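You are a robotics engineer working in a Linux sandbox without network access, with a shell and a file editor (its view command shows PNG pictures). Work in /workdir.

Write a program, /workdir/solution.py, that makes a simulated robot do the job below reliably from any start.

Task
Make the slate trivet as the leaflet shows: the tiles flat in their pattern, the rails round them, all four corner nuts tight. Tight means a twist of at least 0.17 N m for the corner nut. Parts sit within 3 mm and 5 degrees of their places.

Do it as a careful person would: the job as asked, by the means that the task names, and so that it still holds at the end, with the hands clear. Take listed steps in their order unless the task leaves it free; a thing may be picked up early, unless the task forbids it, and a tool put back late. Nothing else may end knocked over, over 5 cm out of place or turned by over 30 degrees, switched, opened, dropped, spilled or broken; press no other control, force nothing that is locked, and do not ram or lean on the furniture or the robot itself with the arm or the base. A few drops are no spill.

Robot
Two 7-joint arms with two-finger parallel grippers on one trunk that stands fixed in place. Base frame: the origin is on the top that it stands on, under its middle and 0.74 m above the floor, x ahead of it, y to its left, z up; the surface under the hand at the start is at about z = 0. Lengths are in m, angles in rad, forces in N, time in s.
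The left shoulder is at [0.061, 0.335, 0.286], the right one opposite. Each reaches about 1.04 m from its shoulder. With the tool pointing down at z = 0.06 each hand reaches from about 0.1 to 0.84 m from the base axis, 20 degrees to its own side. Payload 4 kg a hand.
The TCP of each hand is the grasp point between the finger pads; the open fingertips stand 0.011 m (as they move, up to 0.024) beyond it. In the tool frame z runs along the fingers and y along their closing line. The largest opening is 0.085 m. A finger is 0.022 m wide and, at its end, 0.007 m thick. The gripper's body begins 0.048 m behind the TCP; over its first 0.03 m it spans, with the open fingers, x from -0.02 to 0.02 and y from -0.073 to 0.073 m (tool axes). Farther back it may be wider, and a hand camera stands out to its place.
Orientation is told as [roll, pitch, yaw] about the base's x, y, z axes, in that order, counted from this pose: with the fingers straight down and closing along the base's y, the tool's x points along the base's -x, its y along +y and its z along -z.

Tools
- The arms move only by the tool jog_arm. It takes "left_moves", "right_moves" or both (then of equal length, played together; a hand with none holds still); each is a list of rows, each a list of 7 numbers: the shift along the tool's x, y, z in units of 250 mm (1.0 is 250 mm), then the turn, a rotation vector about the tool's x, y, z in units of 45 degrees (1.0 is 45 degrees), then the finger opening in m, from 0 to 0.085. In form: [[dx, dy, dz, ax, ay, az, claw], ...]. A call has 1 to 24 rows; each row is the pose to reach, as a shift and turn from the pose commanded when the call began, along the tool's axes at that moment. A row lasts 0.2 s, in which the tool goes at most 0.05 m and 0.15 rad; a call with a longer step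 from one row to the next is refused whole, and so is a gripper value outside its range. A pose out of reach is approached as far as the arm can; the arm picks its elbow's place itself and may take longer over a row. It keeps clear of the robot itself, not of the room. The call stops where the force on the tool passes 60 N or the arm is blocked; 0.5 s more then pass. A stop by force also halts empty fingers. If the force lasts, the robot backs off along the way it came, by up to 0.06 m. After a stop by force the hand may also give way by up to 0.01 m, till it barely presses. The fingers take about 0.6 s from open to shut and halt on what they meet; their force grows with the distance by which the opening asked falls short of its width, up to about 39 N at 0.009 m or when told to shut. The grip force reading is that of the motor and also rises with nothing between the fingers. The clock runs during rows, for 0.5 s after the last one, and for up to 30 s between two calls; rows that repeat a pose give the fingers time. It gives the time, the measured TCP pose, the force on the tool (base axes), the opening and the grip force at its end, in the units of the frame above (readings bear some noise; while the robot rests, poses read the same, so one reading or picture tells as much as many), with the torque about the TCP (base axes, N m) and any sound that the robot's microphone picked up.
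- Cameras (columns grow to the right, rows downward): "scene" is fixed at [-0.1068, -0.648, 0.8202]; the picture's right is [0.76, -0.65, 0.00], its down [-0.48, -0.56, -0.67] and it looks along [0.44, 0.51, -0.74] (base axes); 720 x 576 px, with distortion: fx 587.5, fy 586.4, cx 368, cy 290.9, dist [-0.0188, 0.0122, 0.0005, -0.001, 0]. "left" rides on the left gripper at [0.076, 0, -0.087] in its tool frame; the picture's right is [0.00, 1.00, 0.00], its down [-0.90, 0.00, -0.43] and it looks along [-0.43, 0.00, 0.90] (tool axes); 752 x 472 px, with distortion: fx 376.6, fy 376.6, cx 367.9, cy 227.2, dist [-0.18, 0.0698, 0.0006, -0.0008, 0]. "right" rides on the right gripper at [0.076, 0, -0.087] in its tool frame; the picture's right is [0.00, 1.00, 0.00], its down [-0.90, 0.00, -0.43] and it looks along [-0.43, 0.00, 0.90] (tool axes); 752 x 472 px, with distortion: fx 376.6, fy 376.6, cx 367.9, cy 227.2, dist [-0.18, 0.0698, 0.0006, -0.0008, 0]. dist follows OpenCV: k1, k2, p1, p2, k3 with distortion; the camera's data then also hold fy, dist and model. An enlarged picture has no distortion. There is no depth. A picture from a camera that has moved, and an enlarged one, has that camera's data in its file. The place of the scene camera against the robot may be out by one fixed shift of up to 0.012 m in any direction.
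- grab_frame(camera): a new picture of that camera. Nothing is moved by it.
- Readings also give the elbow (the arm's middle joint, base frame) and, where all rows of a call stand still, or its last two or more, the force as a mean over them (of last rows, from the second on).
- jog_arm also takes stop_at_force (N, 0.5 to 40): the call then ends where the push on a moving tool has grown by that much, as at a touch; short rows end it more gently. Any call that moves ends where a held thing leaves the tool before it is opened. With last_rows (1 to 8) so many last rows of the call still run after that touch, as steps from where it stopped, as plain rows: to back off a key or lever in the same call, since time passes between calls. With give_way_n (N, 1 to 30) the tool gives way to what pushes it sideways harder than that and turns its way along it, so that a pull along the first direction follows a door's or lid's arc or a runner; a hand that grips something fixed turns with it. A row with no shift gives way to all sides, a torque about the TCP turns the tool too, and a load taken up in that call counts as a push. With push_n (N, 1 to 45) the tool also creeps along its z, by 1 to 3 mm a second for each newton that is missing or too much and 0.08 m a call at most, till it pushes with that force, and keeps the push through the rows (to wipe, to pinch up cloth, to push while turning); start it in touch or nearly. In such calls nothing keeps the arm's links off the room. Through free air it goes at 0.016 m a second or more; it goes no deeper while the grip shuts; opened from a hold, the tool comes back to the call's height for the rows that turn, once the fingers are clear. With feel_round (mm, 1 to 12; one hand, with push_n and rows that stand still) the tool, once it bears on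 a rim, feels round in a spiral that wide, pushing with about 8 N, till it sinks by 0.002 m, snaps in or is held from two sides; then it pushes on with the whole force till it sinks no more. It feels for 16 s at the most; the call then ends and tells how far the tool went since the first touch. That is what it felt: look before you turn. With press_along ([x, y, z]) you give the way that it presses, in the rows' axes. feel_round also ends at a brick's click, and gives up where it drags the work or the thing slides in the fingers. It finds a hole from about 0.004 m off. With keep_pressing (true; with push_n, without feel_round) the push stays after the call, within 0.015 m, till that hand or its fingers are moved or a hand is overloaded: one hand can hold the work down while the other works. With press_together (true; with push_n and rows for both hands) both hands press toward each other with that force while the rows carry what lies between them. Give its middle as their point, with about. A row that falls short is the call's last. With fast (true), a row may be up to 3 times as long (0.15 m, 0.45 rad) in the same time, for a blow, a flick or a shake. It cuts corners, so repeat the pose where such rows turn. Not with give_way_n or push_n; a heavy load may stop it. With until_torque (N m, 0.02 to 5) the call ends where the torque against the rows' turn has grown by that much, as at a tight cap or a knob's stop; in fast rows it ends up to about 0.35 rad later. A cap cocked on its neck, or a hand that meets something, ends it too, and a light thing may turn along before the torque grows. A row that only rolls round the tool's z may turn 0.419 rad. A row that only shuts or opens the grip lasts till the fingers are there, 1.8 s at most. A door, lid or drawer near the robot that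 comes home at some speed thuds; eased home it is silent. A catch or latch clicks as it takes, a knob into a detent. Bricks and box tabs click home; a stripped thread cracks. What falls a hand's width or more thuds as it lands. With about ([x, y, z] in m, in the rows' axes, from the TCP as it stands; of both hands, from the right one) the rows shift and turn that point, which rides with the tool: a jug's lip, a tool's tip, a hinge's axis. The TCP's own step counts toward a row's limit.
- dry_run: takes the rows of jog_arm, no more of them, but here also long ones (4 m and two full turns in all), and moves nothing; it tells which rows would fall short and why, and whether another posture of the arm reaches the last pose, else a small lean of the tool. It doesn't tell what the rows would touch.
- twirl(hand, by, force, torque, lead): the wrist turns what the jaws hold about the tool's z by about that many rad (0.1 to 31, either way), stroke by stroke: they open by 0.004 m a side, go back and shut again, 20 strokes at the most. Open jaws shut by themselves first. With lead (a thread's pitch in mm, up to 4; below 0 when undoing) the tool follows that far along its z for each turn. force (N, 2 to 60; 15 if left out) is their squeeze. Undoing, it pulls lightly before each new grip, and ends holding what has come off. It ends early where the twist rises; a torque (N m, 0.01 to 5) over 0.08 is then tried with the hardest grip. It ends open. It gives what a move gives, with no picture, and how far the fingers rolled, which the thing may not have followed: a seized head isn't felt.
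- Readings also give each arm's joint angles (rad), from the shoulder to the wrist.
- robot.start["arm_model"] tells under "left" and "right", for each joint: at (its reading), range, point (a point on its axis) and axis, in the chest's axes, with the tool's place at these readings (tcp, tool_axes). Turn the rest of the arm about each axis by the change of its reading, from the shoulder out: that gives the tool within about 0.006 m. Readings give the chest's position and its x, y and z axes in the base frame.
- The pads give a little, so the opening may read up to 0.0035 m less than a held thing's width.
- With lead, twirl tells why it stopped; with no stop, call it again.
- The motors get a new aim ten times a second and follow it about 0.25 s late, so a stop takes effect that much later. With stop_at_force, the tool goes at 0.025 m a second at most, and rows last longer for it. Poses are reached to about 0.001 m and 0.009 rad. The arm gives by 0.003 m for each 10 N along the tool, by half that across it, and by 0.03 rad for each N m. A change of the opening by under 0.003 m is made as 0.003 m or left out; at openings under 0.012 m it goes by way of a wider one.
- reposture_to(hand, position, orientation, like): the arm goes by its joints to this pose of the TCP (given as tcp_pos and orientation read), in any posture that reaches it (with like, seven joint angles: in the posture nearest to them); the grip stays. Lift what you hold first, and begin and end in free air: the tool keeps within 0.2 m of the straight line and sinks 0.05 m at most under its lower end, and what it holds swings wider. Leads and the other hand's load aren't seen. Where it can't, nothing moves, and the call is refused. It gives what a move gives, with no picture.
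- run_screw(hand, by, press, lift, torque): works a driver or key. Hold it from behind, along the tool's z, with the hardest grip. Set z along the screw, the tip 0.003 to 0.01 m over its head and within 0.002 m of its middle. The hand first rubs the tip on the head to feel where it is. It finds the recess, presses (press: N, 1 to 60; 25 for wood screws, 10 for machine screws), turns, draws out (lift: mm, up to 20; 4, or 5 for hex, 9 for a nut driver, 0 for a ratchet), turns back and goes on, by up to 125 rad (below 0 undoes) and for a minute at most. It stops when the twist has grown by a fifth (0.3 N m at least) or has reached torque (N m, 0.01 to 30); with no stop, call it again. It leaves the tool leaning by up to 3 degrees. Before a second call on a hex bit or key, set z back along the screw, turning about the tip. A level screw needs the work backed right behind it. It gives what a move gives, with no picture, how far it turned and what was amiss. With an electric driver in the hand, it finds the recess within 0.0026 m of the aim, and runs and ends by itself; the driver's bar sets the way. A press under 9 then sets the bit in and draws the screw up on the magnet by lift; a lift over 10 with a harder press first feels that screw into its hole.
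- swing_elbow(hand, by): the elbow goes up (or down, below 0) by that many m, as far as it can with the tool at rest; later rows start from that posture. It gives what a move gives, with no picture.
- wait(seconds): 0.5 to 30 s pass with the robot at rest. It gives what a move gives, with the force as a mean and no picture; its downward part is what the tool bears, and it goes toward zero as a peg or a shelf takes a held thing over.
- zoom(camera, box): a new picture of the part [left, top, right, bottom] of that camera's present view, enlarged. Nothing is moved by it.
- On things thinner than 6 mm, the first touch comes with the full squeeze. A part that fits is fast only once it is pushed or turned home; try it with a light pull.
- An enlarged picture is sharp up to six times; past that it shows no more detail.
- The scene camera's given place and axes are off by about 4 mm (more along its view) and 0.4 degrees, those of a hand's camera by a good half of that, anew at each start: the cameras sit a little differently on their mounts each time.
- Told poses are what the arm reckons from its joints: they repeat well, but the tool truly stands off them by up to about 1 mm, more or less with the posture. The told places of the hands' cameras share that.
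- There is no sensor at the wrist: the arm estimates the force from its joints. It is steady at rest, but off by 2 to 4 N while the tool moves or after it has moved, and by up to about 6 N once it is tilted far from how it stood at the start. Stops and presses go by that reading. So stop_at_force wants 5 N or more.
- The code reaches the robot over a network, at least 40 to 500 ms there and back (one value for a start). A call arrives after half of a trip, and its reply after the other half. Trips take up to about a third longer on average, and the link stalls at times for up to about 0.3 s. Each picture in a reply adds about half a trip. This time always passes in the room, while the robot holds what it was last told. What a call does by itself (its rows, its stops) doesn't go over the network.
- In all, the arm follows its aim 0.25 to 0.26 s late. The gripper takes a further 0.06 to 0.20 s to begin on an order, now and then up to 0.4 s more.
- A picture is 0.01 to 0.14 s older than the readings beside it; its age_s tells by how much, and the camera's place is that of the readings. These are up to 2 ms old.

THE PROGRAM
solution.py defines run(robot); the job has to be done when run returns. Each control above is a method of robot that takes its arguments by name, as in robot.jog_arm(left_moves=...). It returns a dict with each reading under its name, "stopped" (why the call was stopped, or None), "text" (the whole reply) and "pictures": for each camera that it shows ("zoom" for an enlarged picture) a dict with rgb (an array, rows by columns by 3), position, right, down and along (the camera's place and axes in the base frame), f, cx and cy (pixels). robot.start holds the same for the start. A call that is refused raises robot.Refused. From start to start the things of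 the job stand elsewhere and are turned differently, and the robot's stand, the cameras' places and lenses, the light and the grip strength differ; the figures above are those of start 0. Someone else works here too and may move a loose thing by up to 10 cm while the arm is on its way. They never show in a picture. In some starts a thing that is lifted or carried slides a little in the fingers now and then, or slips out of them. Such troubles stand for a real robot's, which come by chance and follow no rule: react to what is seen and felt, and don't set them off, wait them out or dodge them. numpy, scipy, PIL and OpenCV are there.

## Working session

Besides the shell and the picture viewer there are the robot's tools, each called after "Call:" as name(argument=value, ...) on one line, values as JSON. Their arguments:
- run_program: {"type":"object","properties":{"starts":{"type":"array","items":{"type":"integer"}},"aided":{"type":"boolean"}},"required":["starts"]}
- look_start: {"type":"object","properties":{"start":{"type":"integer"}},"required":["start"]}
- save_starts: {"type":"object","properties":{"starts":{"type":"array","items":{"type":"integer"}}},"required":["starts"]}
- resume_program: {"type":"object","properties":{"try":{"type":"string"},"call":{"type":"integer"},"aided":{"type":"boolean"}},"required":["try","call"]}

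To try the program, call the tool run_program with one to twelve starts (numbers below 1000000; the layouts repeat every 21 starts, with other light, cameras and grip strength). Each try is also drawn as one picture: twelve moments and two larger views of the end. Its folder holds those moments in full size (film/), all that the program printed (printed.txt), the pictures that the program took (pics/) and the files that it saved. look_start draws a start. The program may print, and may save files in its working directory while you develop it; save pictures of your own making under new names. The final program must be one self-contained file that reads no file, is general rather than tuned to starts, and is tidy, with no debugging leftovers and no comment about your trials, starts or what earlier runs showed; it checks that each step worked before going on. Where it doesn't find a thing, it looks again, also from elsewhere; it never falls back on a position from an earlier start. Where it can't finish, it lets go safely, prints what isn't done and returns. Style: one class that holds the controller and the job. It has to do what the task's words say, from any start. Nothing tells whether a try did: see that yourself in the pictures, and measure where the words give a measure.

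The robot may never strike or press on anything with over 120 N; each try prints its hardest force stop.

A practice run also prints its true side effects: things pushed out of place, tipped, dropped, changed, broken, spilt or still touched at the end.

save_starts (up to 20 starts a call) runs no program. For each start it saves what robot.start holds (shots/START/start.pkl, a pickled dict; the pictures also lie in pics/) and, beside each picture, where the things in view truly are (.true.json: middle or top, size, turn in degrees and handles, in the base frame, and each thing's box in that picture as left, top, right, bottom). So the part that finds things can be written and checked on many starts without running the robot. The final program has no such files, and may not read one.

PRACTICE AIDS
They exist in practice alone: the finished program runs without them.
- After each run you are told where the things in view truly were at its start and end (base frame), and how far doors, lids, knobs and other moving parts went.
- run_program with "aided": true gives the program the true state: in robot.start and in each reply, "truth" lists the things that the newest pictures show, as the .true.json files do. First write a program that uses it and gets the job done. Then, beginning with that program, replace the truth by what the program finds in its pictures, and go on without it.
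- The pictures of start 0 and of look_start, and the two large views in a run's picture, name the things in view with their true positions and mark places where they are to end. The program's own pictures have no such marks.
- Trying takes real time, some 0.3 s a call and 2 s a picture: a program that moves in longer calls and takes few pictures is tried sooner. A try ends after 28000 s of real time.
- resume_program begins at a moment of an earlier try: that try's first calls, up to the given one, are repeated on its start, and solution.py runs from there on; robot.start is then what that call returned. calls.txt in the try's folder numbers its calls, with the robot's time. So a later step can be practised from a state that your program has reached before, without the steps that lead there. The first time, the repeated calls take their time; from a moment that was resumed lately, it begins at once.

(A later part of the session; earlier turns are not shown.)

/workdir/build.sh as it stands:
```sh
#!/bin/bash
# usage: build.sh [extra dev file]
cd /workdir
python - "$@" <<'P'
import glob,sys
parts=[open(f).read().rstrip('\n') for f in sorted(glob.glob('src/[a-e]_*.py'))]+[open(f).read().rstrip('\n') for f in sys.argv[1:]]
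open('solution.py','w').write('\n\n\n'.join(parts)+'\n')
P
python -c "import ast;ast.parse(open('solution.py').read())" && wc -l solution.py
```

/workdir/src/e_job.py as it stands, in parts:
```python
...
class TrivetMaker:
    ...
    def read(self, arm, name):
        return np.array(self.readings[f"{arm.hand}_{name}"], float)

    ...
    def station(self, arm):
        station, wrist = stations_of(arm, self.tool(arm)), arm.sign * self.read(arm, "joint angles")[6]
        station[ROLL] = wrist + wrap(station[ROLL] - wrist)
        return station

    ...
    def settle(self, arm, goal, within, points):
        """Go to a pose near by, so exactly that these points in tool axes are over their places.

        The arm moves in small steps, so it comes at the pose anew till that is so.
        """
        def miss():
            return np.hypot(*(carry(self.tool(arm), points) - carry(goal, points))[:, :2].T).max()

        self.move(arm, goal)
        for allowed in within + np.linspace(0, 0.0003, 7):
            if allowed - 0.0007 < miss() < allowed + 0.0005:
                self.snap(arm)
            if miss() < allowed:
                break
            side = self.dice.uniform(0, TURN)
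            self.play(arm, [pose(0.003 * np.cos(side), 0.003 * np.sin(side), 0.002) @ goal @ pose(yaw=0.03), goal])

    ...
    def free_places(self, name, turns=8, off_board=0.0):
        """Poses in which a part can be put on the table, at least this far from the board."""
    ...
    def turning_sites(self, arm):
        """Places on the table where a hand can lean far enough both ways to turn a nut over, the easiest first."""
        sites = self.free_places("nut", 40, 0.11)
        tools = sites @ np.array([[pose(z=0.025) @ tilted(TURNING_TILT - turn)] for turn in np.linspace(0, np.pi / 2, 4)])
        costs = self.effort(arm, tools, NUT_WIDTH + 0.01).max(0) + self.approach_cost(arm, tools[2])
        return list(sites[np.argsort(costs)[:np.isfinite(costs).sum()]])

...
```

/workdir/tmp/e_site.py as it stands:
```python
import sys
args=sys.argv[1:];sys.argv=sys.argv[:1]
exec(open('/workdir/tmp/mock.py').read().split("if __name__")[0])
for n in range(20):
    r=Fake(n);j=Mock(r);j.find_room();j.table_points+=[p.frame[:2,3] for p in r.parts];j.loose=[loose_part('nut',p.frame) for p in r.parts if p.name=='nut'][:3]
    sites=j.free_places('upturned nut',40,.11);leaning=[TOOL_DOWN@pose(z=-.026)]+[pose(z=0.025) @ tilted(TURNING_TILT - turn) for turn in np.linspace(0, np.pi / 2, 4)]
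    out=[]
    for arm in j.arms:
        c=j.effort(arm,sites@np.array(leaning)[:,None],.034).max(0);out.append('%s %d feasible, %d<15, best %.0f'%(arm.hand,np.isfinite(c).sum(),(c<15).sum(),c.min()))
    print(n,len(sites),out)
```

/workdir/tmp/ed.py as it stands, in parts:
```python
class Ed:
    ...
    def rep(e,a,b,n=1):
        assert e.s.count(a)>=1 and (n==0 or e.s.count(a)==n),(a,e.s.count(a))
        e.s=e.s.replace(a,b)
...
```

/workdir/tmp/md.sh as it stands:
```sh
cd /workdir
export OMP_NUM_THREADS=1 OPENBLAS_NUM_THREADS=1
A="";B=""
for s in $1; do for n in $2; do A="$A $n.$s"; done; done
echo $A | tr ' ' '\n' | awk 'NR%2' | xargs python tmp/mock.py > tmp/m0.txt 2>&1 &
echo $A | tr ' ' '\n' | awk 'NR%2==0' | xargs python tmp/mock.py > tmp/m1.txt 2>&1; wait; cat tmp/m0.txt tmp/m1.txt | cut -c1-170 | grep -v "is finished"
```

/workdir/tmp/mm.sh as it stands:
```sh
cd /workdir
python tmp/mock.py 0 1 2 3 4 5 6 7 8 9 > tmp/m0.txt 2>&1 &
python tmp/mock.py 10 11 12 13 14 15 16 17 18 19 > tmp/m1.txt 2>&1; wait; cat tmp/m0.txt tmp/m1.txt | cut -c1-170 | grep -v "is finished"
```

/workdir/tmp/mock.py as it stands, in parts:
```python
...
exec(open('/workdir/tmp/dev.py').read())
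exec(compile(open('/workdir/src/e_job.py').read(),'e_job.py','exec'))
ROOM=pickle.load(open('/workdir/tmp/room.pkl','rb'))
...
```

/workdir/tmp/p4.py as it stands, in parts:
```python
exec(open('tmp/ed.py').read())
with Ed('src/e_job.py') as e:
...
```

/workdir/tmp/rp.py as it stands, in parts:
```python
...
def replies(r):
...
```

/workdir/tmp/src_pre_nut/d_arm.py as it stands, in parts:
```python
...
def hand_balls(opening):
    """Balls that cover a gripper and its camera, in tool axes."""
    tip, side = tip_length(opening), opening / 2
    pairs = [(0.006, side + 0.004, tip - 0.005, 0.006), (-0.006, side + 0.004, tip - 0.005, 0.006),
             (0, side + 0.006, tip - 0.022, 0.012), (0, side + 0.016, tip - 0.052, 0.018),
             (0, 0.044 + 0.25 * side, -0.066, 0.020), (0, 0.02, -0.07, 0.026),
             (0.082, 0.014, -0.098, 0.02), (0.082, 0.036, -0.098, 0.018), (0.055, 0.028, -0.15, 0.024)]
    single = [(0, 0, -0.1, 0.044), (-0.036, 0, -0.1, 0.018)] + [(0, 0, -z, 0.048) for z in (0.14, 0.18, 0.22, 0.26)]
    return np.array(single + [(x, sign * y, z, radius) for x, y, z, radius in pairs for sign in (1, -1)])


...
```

```bash
cd /workdir; python tmp/rp.py 29_39 540 615 | cut -c1-170
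```

```text
540 1071.6 jog_ r 1  [534.4 -279.8 61.0 | -0.29 0.17 67.49] op 0.0240 gf 22 F [-0.7 -1.6 -2.2] Tz 0.06  
541 1074.4 jog_ r 5  [488.2 -405.0 94.6 | -0.23 0.17 82.28] op 0.0240 gf 23 F [-0.1 -0.7 -2.8] Tz 0.08  
542 1074.4 grab r 0  [488.2 -405.0 94.6 | -0.23 0.17 82.28] op 0.0240 gf 23 F [-0.1 -0.7 -2.8] Tz 0.08  ['599_right.png']
543 1076.3 jog_ r 2  [489.5 -404.5 54.5 | -0.11 -0.11 82.62] op 0.0240 gf 23 F [-1.3 -1.6 -1.7] Tz 0.03  
544 1078.7 jog_ r 8 {'stop_at_force': 7} [489.9 -404.0 24.8 | -0.11 -0.11 82.62] op 0.0230 gf 22 F [-0.5 -0.8 -1.5] Tz -0.05 stopped in row 8 (right hand): the force on t
545 1080.6 jog_ r 1  [489.1 -405.2 24.6 | 0.00 -0.11 82.62] op 0.0304 gf 0 F [-0.7 -1.4 -1.4] Tz 0.01  
546 1081.6 jog_ r 1  [489.0 -404.2 30.9 | -0.11 -0.11 82.62] op 0.0304 gf 0 F [-0.1 -1.1 -0.1] Tz -0.09  
547 1084.2 jog_ r 8  [491.4 -388.8 30.2 | -0.40 57.07 82.45] op 0.0304 gf 0 F [ 1.1 -1.6  0.5] Tz -0.28  
548 1084.2 grab r 0  [491.4 -388.8 30.2 | -0.40 57.07 82.45] op 0.0304 gf 0 F [ 1.1 -1.6  0.5] Tz -0.28  ['606_right.png']
549 1086.2 jog_ r 2 {'stop_at_force': 8} [491.4 -389.2 27.0 | -0.17 56.49 82.79] op 0.0304 gf 0 F [-0.7 -0.6 -0.1] Tz -0.04 stopped in row 2 (right hand): the force on th
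550 1087.5 wait r 0 {'seconds': 0.5} [491.0 -389.3 27.3 | -0.52 56.89 82.28] op 0.0304 gf 0 F [-1.1  0.1  0.1] Tz 0.10  
551 1088.7 jog_ r 2  [491.1 -388.7 83.4 | -0.40 57.01 82.22] op 0.0304 gf 0 F [ 2.4 -0.1 -1. ] Tz -0.42  
552 1091.8 jog_ r 9  [488.8 -403.5 95.9 | -0.11 0.17 82.62] op 0.0544 gf 0 F [-0.9  0.2  0.5] Tz -0.11  
553 1091.8 grab r 0  [488.8 -403.5 95.9 | -0.11 0.17 82.62] op 0.0544 gf 0 F [-0.9  0.2  0.5] Tz -0.11  ['611_right.png']
554 1093.5 jog_ r 2  [489.5 -403.6 48.0 | 0.11 0.23 82.51] op 0.0403 gf 0 F [-0.2  0.  -1. ] Tz -0.02  
555 1095.3 jog_ r 5 {'stop_at_force': 8} [489.6 -403.8 25.7 | 0.11 0.23 82.51] op 0.0403 gf 0 F [-0.6 -0.7 -0.8] Tz 0.01  
556 1096.6 jog_ r 1  [489.7 -403.7 26.1 | 0.11 0.23 82.51] op 0.0230 gf 23 F [-0.4 -0.6 -0.7] Tz 0.01  
557 1098.4 jog_ r 4  [500.2 -411.7 95.5 | -0.00 0.29 74.14] op 0.0230 gf 23 F [-1.2 -0.2 -0.7] Tz 0.00  
558 1098.4 grab r 0  [500.2 -411.7 95.5 | -0.00 0.29 74.14] op 0.0230 gf 23 F [-1.2 -0.2 -0.7] Tz 0.00  ['616_right.png']
559 1100.2 jog_ r 2  [500.3 -411.9 54.6 | -0.00 0.29 74.14] op 0.0230 gf 23 F [-1.   0.4 -1.7] Tz -0.03  
560 1102.6 jog_ r 8 {'stop_at_force': 7} [501.7 -411.9 25.6 | -0.00 0.29 74.14] op 0.0230 gf 23 F [-0.7 -1.5 -0.4] Tz -0.04 stopped in row 8 (right hand): the force on th
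561 1104.3 jog_ r 1  [501.8 -411.9 25.6 | 0.23 -0.11 74.14] op 0.0304 gf 0 F [-0.2 -2.2 -1.7] Tz 0.01  
562 1105.3 jog_ r 1  [501.2 -411.5 31.9 | 0.23 -0.11 74.14] op 0.0304 gf 0 F [ 0.2 -1.  -2.2] Tz -0.11  
563 1107.7 jog_ r 8  [505.3 -398.2 33.0 | -0.40 56.78 73.85] op 0.0304 gf 0 F [-2.4 -1.1  4.5] Tz 0.18  
564 1107.7 grab r 0  [505.3 -398.2 33.0 | -0.40 56.78 73.85] op 0.0304 gf 0 F [-2.4 -1.1  4.5] Tz 0.18  ['622_right.png']
565 1109.3 jog_ r 2  [505.4 -399.6 30.7 | -0.29 56.09 73.91] op 0.0304 gf 0 F [-1.9 -5.6 10.2] Tz -0.04  
566 1110.5 jog_ r 2  [505.2 -399.6 31.2 | -1.20 56.44 72.99] op 0.0304 gf 0 F [-1.4 -8.6 11.5] Tz -0.02  
567 1111.7 jog_ r 2  [504.9 -399.5 31.1 | 0.57 56.38 74.37] op 0.0304 gf 0 F [ 0.8 -9.6 15.4] Tz -0.37  
568 1112.8 jog_ r 2  [505.0 -399.2 31.5 | -0.52 56.67 73.51] op 0.0304 gf 0 F [ -2.6 -11.5  22.3] Tz -0.13  
569 1112.8 grab r 0  [505.0 -399.2 31.5 | -0.52 56.67 73.51] op 0.0304 gf 0 F [ -2.6 -11.5  22.3] Tz -0.13  ['627_right.png']
570 1114.5 jog_ r 2  [505.2 -399.1 31.2 | -0.17 56.49 73.91] op 0.0304 gf 0 F [ -2.7 -12.5  23.6] Tz 0.08  
571 1114.5 grab r 0  [505.2 -399.1 31.2 | -0.17 56.49 73.91] op 0.0304 gf 0 F [ -2.7 -12.5  23.6] Tz 0.08  ['629_right.png']
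572 1116.0 jog_ r 2  [504.8 -399.0 31.4 | -0.23 56.61 73.68] op 0.0304 gf 0 F [ -1.  -15.2  27.8] Tz -0.48  
573 1116.0 grab r 0  [504.8 -399.0 31.4 | -0.23 56.61 73.68] op 0.0304 gf 0 F [ -1.  -15.2  27.8] Tz -0.48  ['631_right.png']
574 1117.7 jog_ r 2  [504.7 -399.1 31.1 | -0.57 56.44 73.17] op 0.0304 gf 0 F [ -3.  -15.9  31. ] Tz -0.20  
575 1119.1 jog_ r 2 {'stop_at_force': 8} [505.7 -398.8 29.0 | -0.57 54.49 73.40] op 0.0304 gf 0 F [ 0.6 -2.2  1.7] Tz -0.30 stopped in row 2 (right hand): the force on th
576 1120.4 wait r 0 {'seconds': 0.5} [505.3 -398.8 28.9 | -0.80 55.18 73.22] op 0.0304 gf 0 F [-0.7 -2.2 -0.2] Tz -0.02  
577 1121.6 jog_ r 2  [505.2 -398.2 83.6 | -0.69 55.41 73.40] op 0.0304 gf 0 F [ 0.  -0.1 -1.5] Tz -0.09  
578 1124.6 jog_ r 9  [500.9 -411.3 96.2 | -0.11 0.29 74.20] op 0.0544 gf 0 F [-1.4 -1.1 -2.9] Tz 0.01  
579 1124.6 grab r 0  [500.9 -411.3 96.2 | -0.11 0.29 74.20] op 0.0544 gf 0 F [-1.4 -1.1 -2.9] Tz 0.01  ['637_right.png']
580 1126.3 jog_ r 2  [500.6 -411.2 47.2 | 0.23 -0.11 74.08] op 0.0403 gf 0 F [-1.2  0.  -1.1] Tz 0.03  
581 1128.1 jog_ r 5 {'stop_at_force': 8} [501.0 -410.8 25.4 | 0.11 -0.11 74.08] op 0.0403 gf 0 F [ 0.8 -0.8 -0.7] Tz 0.12  
582 1129.5 jog_ r 1  [501.1 -410.8 25.3 | 0.11 -0.11 74.20] op 0.0230 gf 23 F [-0.1 -0.8 -0.6] Tz 0.09  
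583 1131.1 jog_ r 3  [506.8 -445.5 96.2 | 0.17 -0.23 74.20] op 0.0230 gf 23 F [ 0.7  0.1 -2.1] Tz -0.12  
584 1131.1 grab r 0  [506.8 -445.5 96.2 | 0.17 -0.23 74.20] op 0.0230 gf 23 F [ 0.7  0.1 -2.1] Tz -0.12  ['642_right.png']
585 1133.1 jog_ r 2  [507.8 -447.3 54.7 | 0.00 -0.11 74.08] op 0.0230 gf 23 F [ 0.1 -0.4 -1.5] Tz 0.07  
586 1135.5 jog_ r 8 {'stop_at_force': 7} [507.4 -447.2 24.7 | 0.00 0.00 74.08] op 0.0230 gf 23 F [-1.3 -1.1 -0.2] Tz 0.12 stopped in row 8 (right hand): the force on the 
587 1137.2 jog_ r 1  [507.5 -447.1 24.6 | 0.00 0.00 74.08] op 0.0304 gf 0 F [-1.1 -1.2 -0.3] Tz 0.11  
588 1138.2 jog_ r 1  [507.9 -446.9 31.2 | 0.00 0.00 74.08] op 0.0304 gf 0 F [ 0.4 -1.1 -2.2] Tz 0.01  
589 1140.8 jog_ r 8  [510.7 -433.4 30.0 | -0.80 57.41 73.63] op 0.0304 gf 0 F [0.5 1.  0.1] Tz -0.14  
590 1140.8 grab r 0  [510.7 -433.4 30.0 | -0.80 57.41 73.63] op 0.0304 gf 0 F [0.5 1.  0.1] Tz -0.14  ['649_right.png']
591 1142.5 jog_ r 2 {'stop_at_force': 8} [510.0 -433.7 23.6 | -0.69 57.30 73.63] op 0.0304 gf 0 F [ 2.   0.6 -1.6] Tz -0.25  
592 1143.9 jog_ r 1  [510.0 -433.8 23.6 | -0.69 57.30 73.63] op 0.0230 gf 22 F [ 1.8  0.7 -1.3] Tz -0.23  
593 1144.8 jog_ r 1  [510.3 -434.0 53.7 | -0.57 57.24 73.63] op 0.0230 gf 23 F [-1.6 -0.3 -1.1] Tz 0.07  
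594 1148.2 jog_ r 13  [501.4 -465.7 58.0 | 0.17 -32.83 73.91] op 0.0230 gf 23 F [-2.9  1.3 -3.3] Tz -0.12  
595 1150.6 jog_ r 8 {'stop_at_force': 7} [501.4 -466.2 26.8 | 0.29 -32.72 73.91] op 0.0230 gf 23 F [-0.4 -0.6 -2. ] Tz 0.09 stopped in row 8 (right hand): the force on th
596 1152.0 jog_ r 1  [501.5 -466.0 26.7 | 0.29 -32.60 73.91] op 0.0304 gf 0 F [-0.3 -0.3 -2.3] Tz 0.10  
597 1153.0 jog_ r 1  [501.5 -465.5 32.9 | 0.29 -32.60 73.91] op 0.0304 gf 0 F [-1.  -0.6 -2.3] Tz -0.06  
598 1156.4 jog_ r 13  [511.9 -429.8 29.3 | -0.29 57.52 73.80] op 0.0304 gf 0 F [ 0.7 -0.9  0.1] Tz -0.06  
599 1156.4 grab r 0  [511.9 -429.8 29.3 | -0.29 57.52 73.80] op 0.0304 gf 0 F [ 0.7 -0.9  0.1] Tz -0.06  ['658_right.png']
600 1158.0 jog_ r 2 {'stop_at_force': 8} [511.9 -430.1 23.7 | -0.23 57.18 73.91] op 0.0304 gf 0 F [ 0.7 -1.   1.2] Tz -0.17  
601 1159.4 jog_ r 1  [511.7 -430.5 23.6 | -0.23 57.30 73.91] op 0.0230 gf 23 F [ 1.  -1.2  1.5] Tz -0.21  
602 1160.4 jog_ r 1  [510.8 -430.6 53.3 | -0.23 57.18 73.91] op 0.0230 gf 23 F [ 0.1 -0.8 -2.7] Tz -0.18  
603 1163.7 jog_ r 13  [503.7 -458.5 58.0 | -0.00 -32.83 74.03] op 0.0230 gf 23 F [-1.5 -1.  -0.8] Tz -0.05  
604 1166.3 jog_ r 8 {'stop_at_force': 7} [503.4 -458.7 26.6 | 0.17 -32.72 73.80] op 0.0230 gf 23 F [ 0.3 -1.5 -0.3] Tz 0.10 stopped in row 8 (right hand): the force on th
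605 1167.5 jog_ r 1  [503.5 -458.6 26.6 | 0.17 -32.60 73.80] op 0.0304 gf 0 F [ 0.5 -1.3 -0.9] Tz 0.10  
606 1168.6 jog_ r 2  [503.3 -458.4 97.2 | 0.00 -32.49 73.80] op 0.0304 gf 0 F [-0.3  0.  -1. ] Tz -0.06  
607 1168.6 grab r 0  [503.3 -458.4 97.2 | 0.00 -32.49 73.80] op 0.0304 gf 0 F [-0.3  0.  -1. ] Tz -0.06  ['666_right.png']
608 1171.0 jog_ r 5  [610.2 -448.7 96.1 | 0.06 0.17 72.02] op 0.0544 gf 0 F [ 0.6 -0.4 -1.8] Tz -0.03  
609 1171.0 grab r 0  [610.2 -448.7 96.1 | 0.06 0.17 72.02] op 0.0544 gf 0 F [ 0.6 -0.4 -1.8] Tz -0.03  ['668_right.png']
610 1172.7 jog_ r 2  [609.5 -449.0 48.2 | 0.00 0.00 72.08] op 0.0403 gf 0 F [-1.  -0.9 -1.2] Tz -0.04  
611 1174.5 jog_ r 5 {'stop_at_force': 8} [608.7 -448.5 25.6 | 0.11 0.00 72.02] op 0.0403 gf 0 F [-0.1 -0.4 -1.8] Tz 0.03  
612 1175.8 jog_ r 1  [610.0 -448.5 26.1 | 0.00 0.00 72.08] op 0.0243 gf 23 F [ 0.8  0.9 -0.9] Tz 0.02  
613 1178.0 jog_ r 7  [534.8 -278.9 88.4 | -0.40 0.63 103.19] op 0.0243 gf 23 F [-1.6 -0.4 -3.3] Tz -0.02  
614 1178.0 grab r 0  [534.8 -278.9 88.4 | -0.40 0.63 103.19] op 0.0243 gf 23 F [-1.6 -0.4 -3.3] Tz -0.02  ['673_right.png']
615 1179.7 jog_ r 1  [535.3 -279.3 79.9 | 0.11 -0.11 103.08] op 0.0243 gf 23 F [-0.8 -1.  -2.2] Tz 0.01  
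```

```bash
cd /workdir; cat > tmp/p1.py <<'E'
exec(open('tmp/ed.py').read())
with Ed('src/d_arm.py') as e:
    e.rep("""    single = [(0, 0, -0.1, 0.044), (-0.036, 0, -0.1, 0.018)] + [(0, 0, -z, 0.048) for z in (0.14, 0.18, 0.22, 0.26)]
""","""    single = [(0, 0, -0.1, 0.044), (-0.036, 0, -0.1, 0.018), (0, 0, -0.12, 0.054)]
    single += [(0, 0, -z, 0.048) for z in (0.15, 0.185, 0.22, 0.26)]
""")
with Ed('src/e_job.py') as e:
    e.rep('self.free_places("nut", 40, 0.11)','self.free_places("nut", 40, 0.15)')
    e.rep("""        for allowed in within + np.linspace(0, 0.0003, 7):
""","""        for allowed in within + np.linspace(0, 0.0003, 7):
            if np.linalg.norm(self.read(arm, "ft_force")) > 12:
                arm.mishaps.append(self.station(arm))
                raise RuntimeError(f"the {arm.hand} hand touches something")
""")
E
python tmp/p1.py; sed -i 's/40,\.11)/40,.15)/' tmp/e_site.py; python tmp/e_site.py; python - <<'E'
import pickle,glob,numpy as np
# free-air force readings at rest after jogs before 'lower' calls
for d in sorted(glob.glob('/workdir/runs/02[2-9]_*')):
    try: f=open(d+'/replies.pkl','rb')
    except: continue
    prev=None;m=[]
    while True:
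        try: c,k,a,r=pickle.load(f)
        except EOFError: break
        if k=='jog_arm':
            h='left' if 'left_moves' in a else 'right'
            if 'stop_at_force' in a and prev and prev[0]==h: m.append((prev[1],prev[2]))
            prev=(h,np.linalg.norm(r[h+'_ft_force']),c)
    print(d[-12:],len(m),[(round(x,1),c) for x,c in sorted(m)[-3:]])
E
```

```text
0 357 ['left 41 feasible, 40<15, best 10', 'right 48 feasible, 44<15, best 10']
1 366 ['left 56 feasible, 44<15, best 10', 'right 25 feasible, 23<15, best 10']
2 326 ['left 3 feasible, 3<15, best 10', 'right 28 feasible, 26<15, best 10']
3 359 ['left 53 feasible, 50<15, best 10', 'right 16 feasible, 11<15, best 10']
4 381 ['left 49 feasible, 46<15, best 10', 'right 36 feasible, 22<15, best 10']
5 361 ['left 53 feasible, 46<15, best 10', 'right 3 feasible, 0<15, best 22']
6 363 ['left 62 feasible, 57<15, best 10', 'right 11 feasible, 8<15, best 10']
7 363 ['left 0 feasible, 0<15, best inf', 'right 42 feasible, 27<15, best 10']
8 354 ['left 70 feasible, 65<15, best 10', 'right 13 feasible, 11<15, best 10']
9 345 ['left 20 feasible, 19<15, best 10', 'right 16 feasible, 10<15, best 10']
10 335 ['left 39 feasible, 37<15, best 10', 'right 3 feasible, 2<15, best 10']
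11 364 ['left 0 feasible, 0<15, best inf', 'right 48 feasible, 43<15, best 10']
12 340 ['left 23 feasible, 19<15, best 10', 'right 30 feasible, 24<15, best 10']
13 330 ['left 0 feasible, 0<15, best inf', 'right 37 feasible, 30<15, best 10']
14 355 ['left 19 feasible, 18<15, best 10', 'right 33 feasible, 33<15, best 10']
15 368 ['left 35 feasible, 34<15, best 10', 'right 8 feasible, 2<15, best 10']
16 355 ['left 36 feasible, 33<15, best 10', 'right 46 feasible, 38<15, best 10']
17 358 ['left 54 feasible, 51<15, best 10', 'right 11 feasible, 9<15, best 10']
18 366 ['left 1 feasible, 1<15, best 13', 'right 44 feasible, 37<15, best 10']
19 354 ['left 37 feasible, 31<15, best 10', 'right 36 feasible, 32<15, best 10']
/023_start23 52 [(np.float64(3.3), 201), (np.float64(3.3), 336), (np.float64(3.8), 133)]
/023_start28 73 [(np.float64(3.4), 500), (np.float64(3.5), 376), (np.float64(3.5), 147)]
/023_start30 66 [(np.float64(4.2), 39), (np.float64(4.2), 377), (np.float64(4.4), 483)]
/023_start36 31 [(np.float64(2.6), 159), (np.float64(2.7), 227), (np.float64(2.8), 114)]
/025_start23 19 [(np.float64(3.0), 530), (np.float64(3.3), 454), (np.float64(3.3), 470)]
/026_start26 74 [(np.float64(3.6), 118), (np.float64(4.8), 682), (np.float64(5.4), 433)]
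/026_start32 84 [(np.float64(4.3), 335), (np.float64(4.3), 54), (np.float64(4.4), 447)]
/026_start34 35 [(np.float64(3.1), 230), (np.float64(3.2), 67), (np.float64(3.3), 185)]
/026_start36 70 [(np.float64(3.7), 225), (np.float64(3.9), 460), (np.float64(3.9), 633)]
/026_start39 71 [(np.float64(3.3), 281), (np.float64(3.4), 310), (np.float64(3.5), 354)]
/026_start41 74 [(np.float64(2.9), 266), (np.float64(2.9), 416), (np.float64(3.1), 136)]
s/027_start1 26 [(np.float64(3.4), 42), (np.float64(3.7), 54), (np.float64(3.9), 112)]
s/028_start3 3 [(np.float64(1.4), 59), (np.float64(1.9), 40), (np.float64(2.3), 66)]
s/028_start7 40 [(np.float64(2.9), 179), (np.float64(3.4), 109), (np.float64(3.9), 151)]
/029_start39 27 [(np.float64(4.2), 731), (np.float64(4.6), 594), (np.float64(35.0), 574)]
```

```bash
cd /workdir; export OMP_NUM_THREADS=1 OPENBLAS_NUM_THREADS=1; time bash tmp/mm.sh
```

```text
  942.5 s  costly pick nut [ 0.1646 -0.1266] 33 left [-1.35  0.47  0.03 -1.41 -0.    0.  ] relay False
 1180.4 s  relay nut
== start 0.0: clock 1414 cpu 13 calls 422 pics 93 repost 7 drags 12 minroom (0.007, 312, 0.007)
  365.6 s  costly pick black tile [ 0.171 -0.318] 32 right [ 0.99  0.28  0.03 -2.76 -0.74 -0.3 ] relay True
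  385.4 s  relay black tile
  963.9 s  costly pick nut [ 0.2405 -0.3469] 43 left [-1.31  0.7   0.03  1.86 -0.    0.  ] relay False
 1194.7 s  relay nut
== start 1.0: clock 1437 cpu 16 calls 440 pics 97 repost 9 drags 13 minroom (0.005, 381, 0.005)
  362.9 s  pre-drag black tile [ 0.029 -0.131] by [0.112 0.072 0.   ]
== start 2.0: clock 1385 cpu 13 calls 419 pics 94 repost 7 drags 12 minroom (-0.001, 112, -0.001)
  144.3 s  pre-drag orange tile [0.15  0.288] by [0.12  0.008 0.   ]
  386.6 s  relay black tile
  390.8 s  the left hand has no clear way
  391.3 s  relay black tile
 1202.0 s  costly pick nut [ 0.265  -0.2812] 40 left [-1.25  0.64  0.03 -1.15 -0.    0.  ] relay False
== start 3.0: clock 1450 cpu 19 calls 442 pics 100 repost 9 drags 13 minroom (0.009, 147, 0.009)
  357.4 s  relay black tile
 1186.3 s  relay nut
== start 4.0: clock 1413 cpu 18 calls 432 pics 97 repost 5 drags 13 minroom (-0.006, 198, -0.006)
  144.3 s  relay orange tile
  326.6 s  pre-drag beige tile [0.0373 0.0949] by [ 0.12  -0.024  0.   ]
  508.5 s  pre-drag short rail [ 0.999 -0.02 ] by [-0.064  0.104  0.   ]
  529.1 s  pre-drag short rail [0.935 0.084] by [-0.032  0.072  0.   ]
  538.5 s  pre-drag short rail [0.903 0.156] by [0.    0.016 0.   ]
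  546.6 s  pre-drag short rail [0.903 0.172] by [-0.008  0.04   0.   ]
  555.2 s  pre-drag short rail [0.895 0.212] by [-0.12  -0.008  0.   ]
  574.0 s  relay short rail
 1067.1 s  relay nut
 1308.6 s  relay nut
== start 5.0: clock 1540 cpu 23 calls 490 pics 115 repost 6 drags 21 minroom (0.005, 456, 0.005)
 1132.6 s  relay nut
== start 6.0: clock 1361 cpu 15 calls 418 pics 93 repost 5 drags 12 minroom (0.006, 393, 0.06)
  147.4 s  pre-drag orange tile [-0.023 -0.105] by [-0.024  0.008  0.   ]
  155.1 s  the left hand has no clear way
  157.9 s  pre-drag orange tile [-0.023 -0.105] by [ 0.072 -0.12   0.   ]
  423.0 s  costly pick grey tile [0.025 0.167] 32 left [-2.28  0.28  0.03 -0.54 -0.43  0.26] relay False
  437.1 s  the left hand has no clear way
  438.9 s  the left hand has no clear way
  439.4 s  the left hand has no clear way
  439.9 s  the left hand has no clear way
  440.4 s  the left hand has no clear way
  488.2 s  pre-drag grey tile [0.099 0.03 ] by [ 0.072 -0.056  0.   ]
  564.7 s  pre-drag short rail [ 0.56 -0.24] by [ 0.016 -0.016  0.   ]
  824.5 s  costly pick nut [ 0.0557 -0.1416] 45 left [-1.58  0.47  0.03 -1.38 -0.    0.  ] relay False
 1058.3 s  relay nut
 1295.3 s  relay nut
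== start 7.0: clock 1524 cpu 40 calls 477 pics 106 repost 6 drags 17 minroom (0.002, 489, 0.002)
 1124.9 s  costly pick nut [0.2176 0.2088] 43 right [ 1.29  0.56  0.03 -1.37 -0.    0.  ] relay False
== start 8.0: clock 1359 cpu 13 calls 409 pics 91 repost 5 drags 11 minroom (0.018, 86, 0.018)
  304.8 s  costly pick beige tile [ 0.1967 -0.422 ] 34 right [ 0.42  0.27  0.03 -2.46 -0.62 -0.5 ] relay True
  318.5 s  relay beige tile
== start 9.0: clock 1421 cpu 14 calls 428 pics 96 repost 6 drags 12 minroom (0.011, 403, 0.06)
  924.5 s  costly pick nut [ 0.1976 -0.1684] 31 left [-1.3   0.52  0.03  1.82 -0.    0.  ] relay False
 1154.2 s  relay nut
== start 10.0: clock 1381 cpu 13 calls 421 pics 95 repost 4 drags 12 minroom (0.007, 293, 0.007)
  351.8 s  pre-drag black tile [ 0.929 -0.26 ] by [-0.112 -0.008  0.   ]
  945.9 s  costly pick nut [0.2158 0.1961] 39 right [ 1.28  0.55  0.03  0.23 -0.    0.  ] relay False
 1187.6 s  relay nut
== start 11.0: clock 1420 cpu 18 calls 431 pics 96 repost 5 drags 13 minroom (-0.008, 6, -0.008)
  955.0 s  relay nut
 1189.8 s  relay nut
== start 12.0: clock 1416 cpu 18 calls 430 pics 96 repost 7 drags 13 minroom (0.013, 97, 0.013)
  149.6 s  costly pick orange tile [ 0.066 -0.073] 31 left [-1.43  0.46  0.03  0.68 -0.19 -0.16] relay False
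  310.1 s  costly pick beige tile [0.2009 0.2759] 42 left [-1.07  0.32  0.03  2.73 -0.73  0.32] relay True
  325.1 s  relay beige tile
  465.8 s  pre-drag grey tile [0.065 0.228] by [ 0.12  -0.112  0.   ]
== start 13.0: clock 1474 cpu 16 calls 451 pics 98 repost 8 drags 13 minroom (0.001, 1246, 0.001)
== start 14.0: clock 1337 cpu 11 calls 404 pics 90 repost 2 drags 11 minroom (0.002, 85, 0.002)
  208.0 s  pre-drag green tile [ 0.147 -0.324] by [-0.032  0.104  0.   ]
  315.3 s  costly pick beige tile [ 0.9351 -0.0055] 35 left [-0.29  0.72  0.03 -0.36  0.75 -0.28] relay True
  325.0 s  relay beige tile
  364.5 s  pre-drag beige tile [0.0918 0.0152] by [0.088 0.008 0.   ]
  488.0 s  pre-drag grey tile [ 0.85  -0.106] by [-0.12  -0.032  0.   ]
 1243.8 s  relay nut
== start 15.0: clock 1488 cpu 22 calls 458 pics 103 repost 5 drags 16 minroom (0.001, 365, 0.001)
  226.4 s  costly pick green tile [0.02  0.117] 36 right [ 1.66  0.45  0.02  0.09 -0.    0.  ] relay False
  986.4 s  relay nut
 1227.0 s  relay nut
== start 16.0: clock 1465 cpu 19 calls 449 pics 104 repost 13 drags 14 minroom (0.013, 0, 0.013)
== start 17.0: clock 1370 cpu 13 calls 410 pics 93 repost 4 drags 11 minroom (0.012, 130, 0.012)
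  279.8 s  costly pick beige tile [0.1246 0.1403] 37 right [ 1.44  0.47  0.02 -1.7  -0.    0.  ] relay False
  425.0 s  pre-drag grey tile [ 0.067 -0.163] by [0.112 0.088 0.   ]
  503.8 s  relay short rail
== start 18.0: clock 1414 cpu 14 calls 430 pics 104 repost 5 drags 13 minroom (-0.012, 0, -0.012)
  401.3 s  pre-drag grey tile [0.16  0.311] by [ 0.12  -0.016  0.   ]
== start 19.0: clock 1379 cpu 13 calls 415 pics 94 repost 4 drags 12 minroom (0.012, 403, 0.012)
real	3m8.497s
user	5m32.560s
sys	0m12.772s
```

```bash
cd /workdir; time bash tmp/md.sh "1 4" "7 11 13 18" | grep -v "relay\|costly\|pre-drag"; ./build.sh tmp/devrun.py
```

```text
  505.0 s  the left hand has no clear way
  508.7 s  the right hand has no clear way
  510.4 s  the left hand has no clear way
  521.0 s  the right hand has no clear way
  535.5 s  the left hand has no clear way
== start 7.1: clock 1584 cpu 42 calls 482 pics 109 repost 12 drags 16 minroom (-0.017, 637, -0.017)
== start 13.1: clock 1482 cpu 26 calls 457 pics 106 repost 8 drags 16 minroom (0.009, 312, 0.009)
  504.9 s  the right hand has no clear way
== start 7.4: clock 1549 cpu 27 calls 466 pics 105 repost 12 drags 15 minroom (0.001, 514, 0.001)
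== start 13.4: clock 1484 cpu 27 calls 450 pics 101 repost 10 drags 14 minroom (-0.002, 505, -0.002)
== start 11.1: clock 1458 cpu 23 calls 443 pics 98 repost 8 drags 13 minroom (-0.008, 6, -0.008)
== start 18.1: clock 1396 cpu 15 calls 432 pics 99 repost 4 drags 14 minroom (-0.012, 0, -0.012)
== start 11.4: clock 1422 cpu 32 calls 428 pics 94 repost 6 drags 12 minroom (-0.008, 9, -0.008)
== start 18.4: clock 1446 cpu 18 calls 451 pics 106 repost 2 drags 17 minroom (-0.012, 0, -0.012)
2322 solution.py
real	2m3.982s
user	3m23.686s
sys	0m8.044s
```

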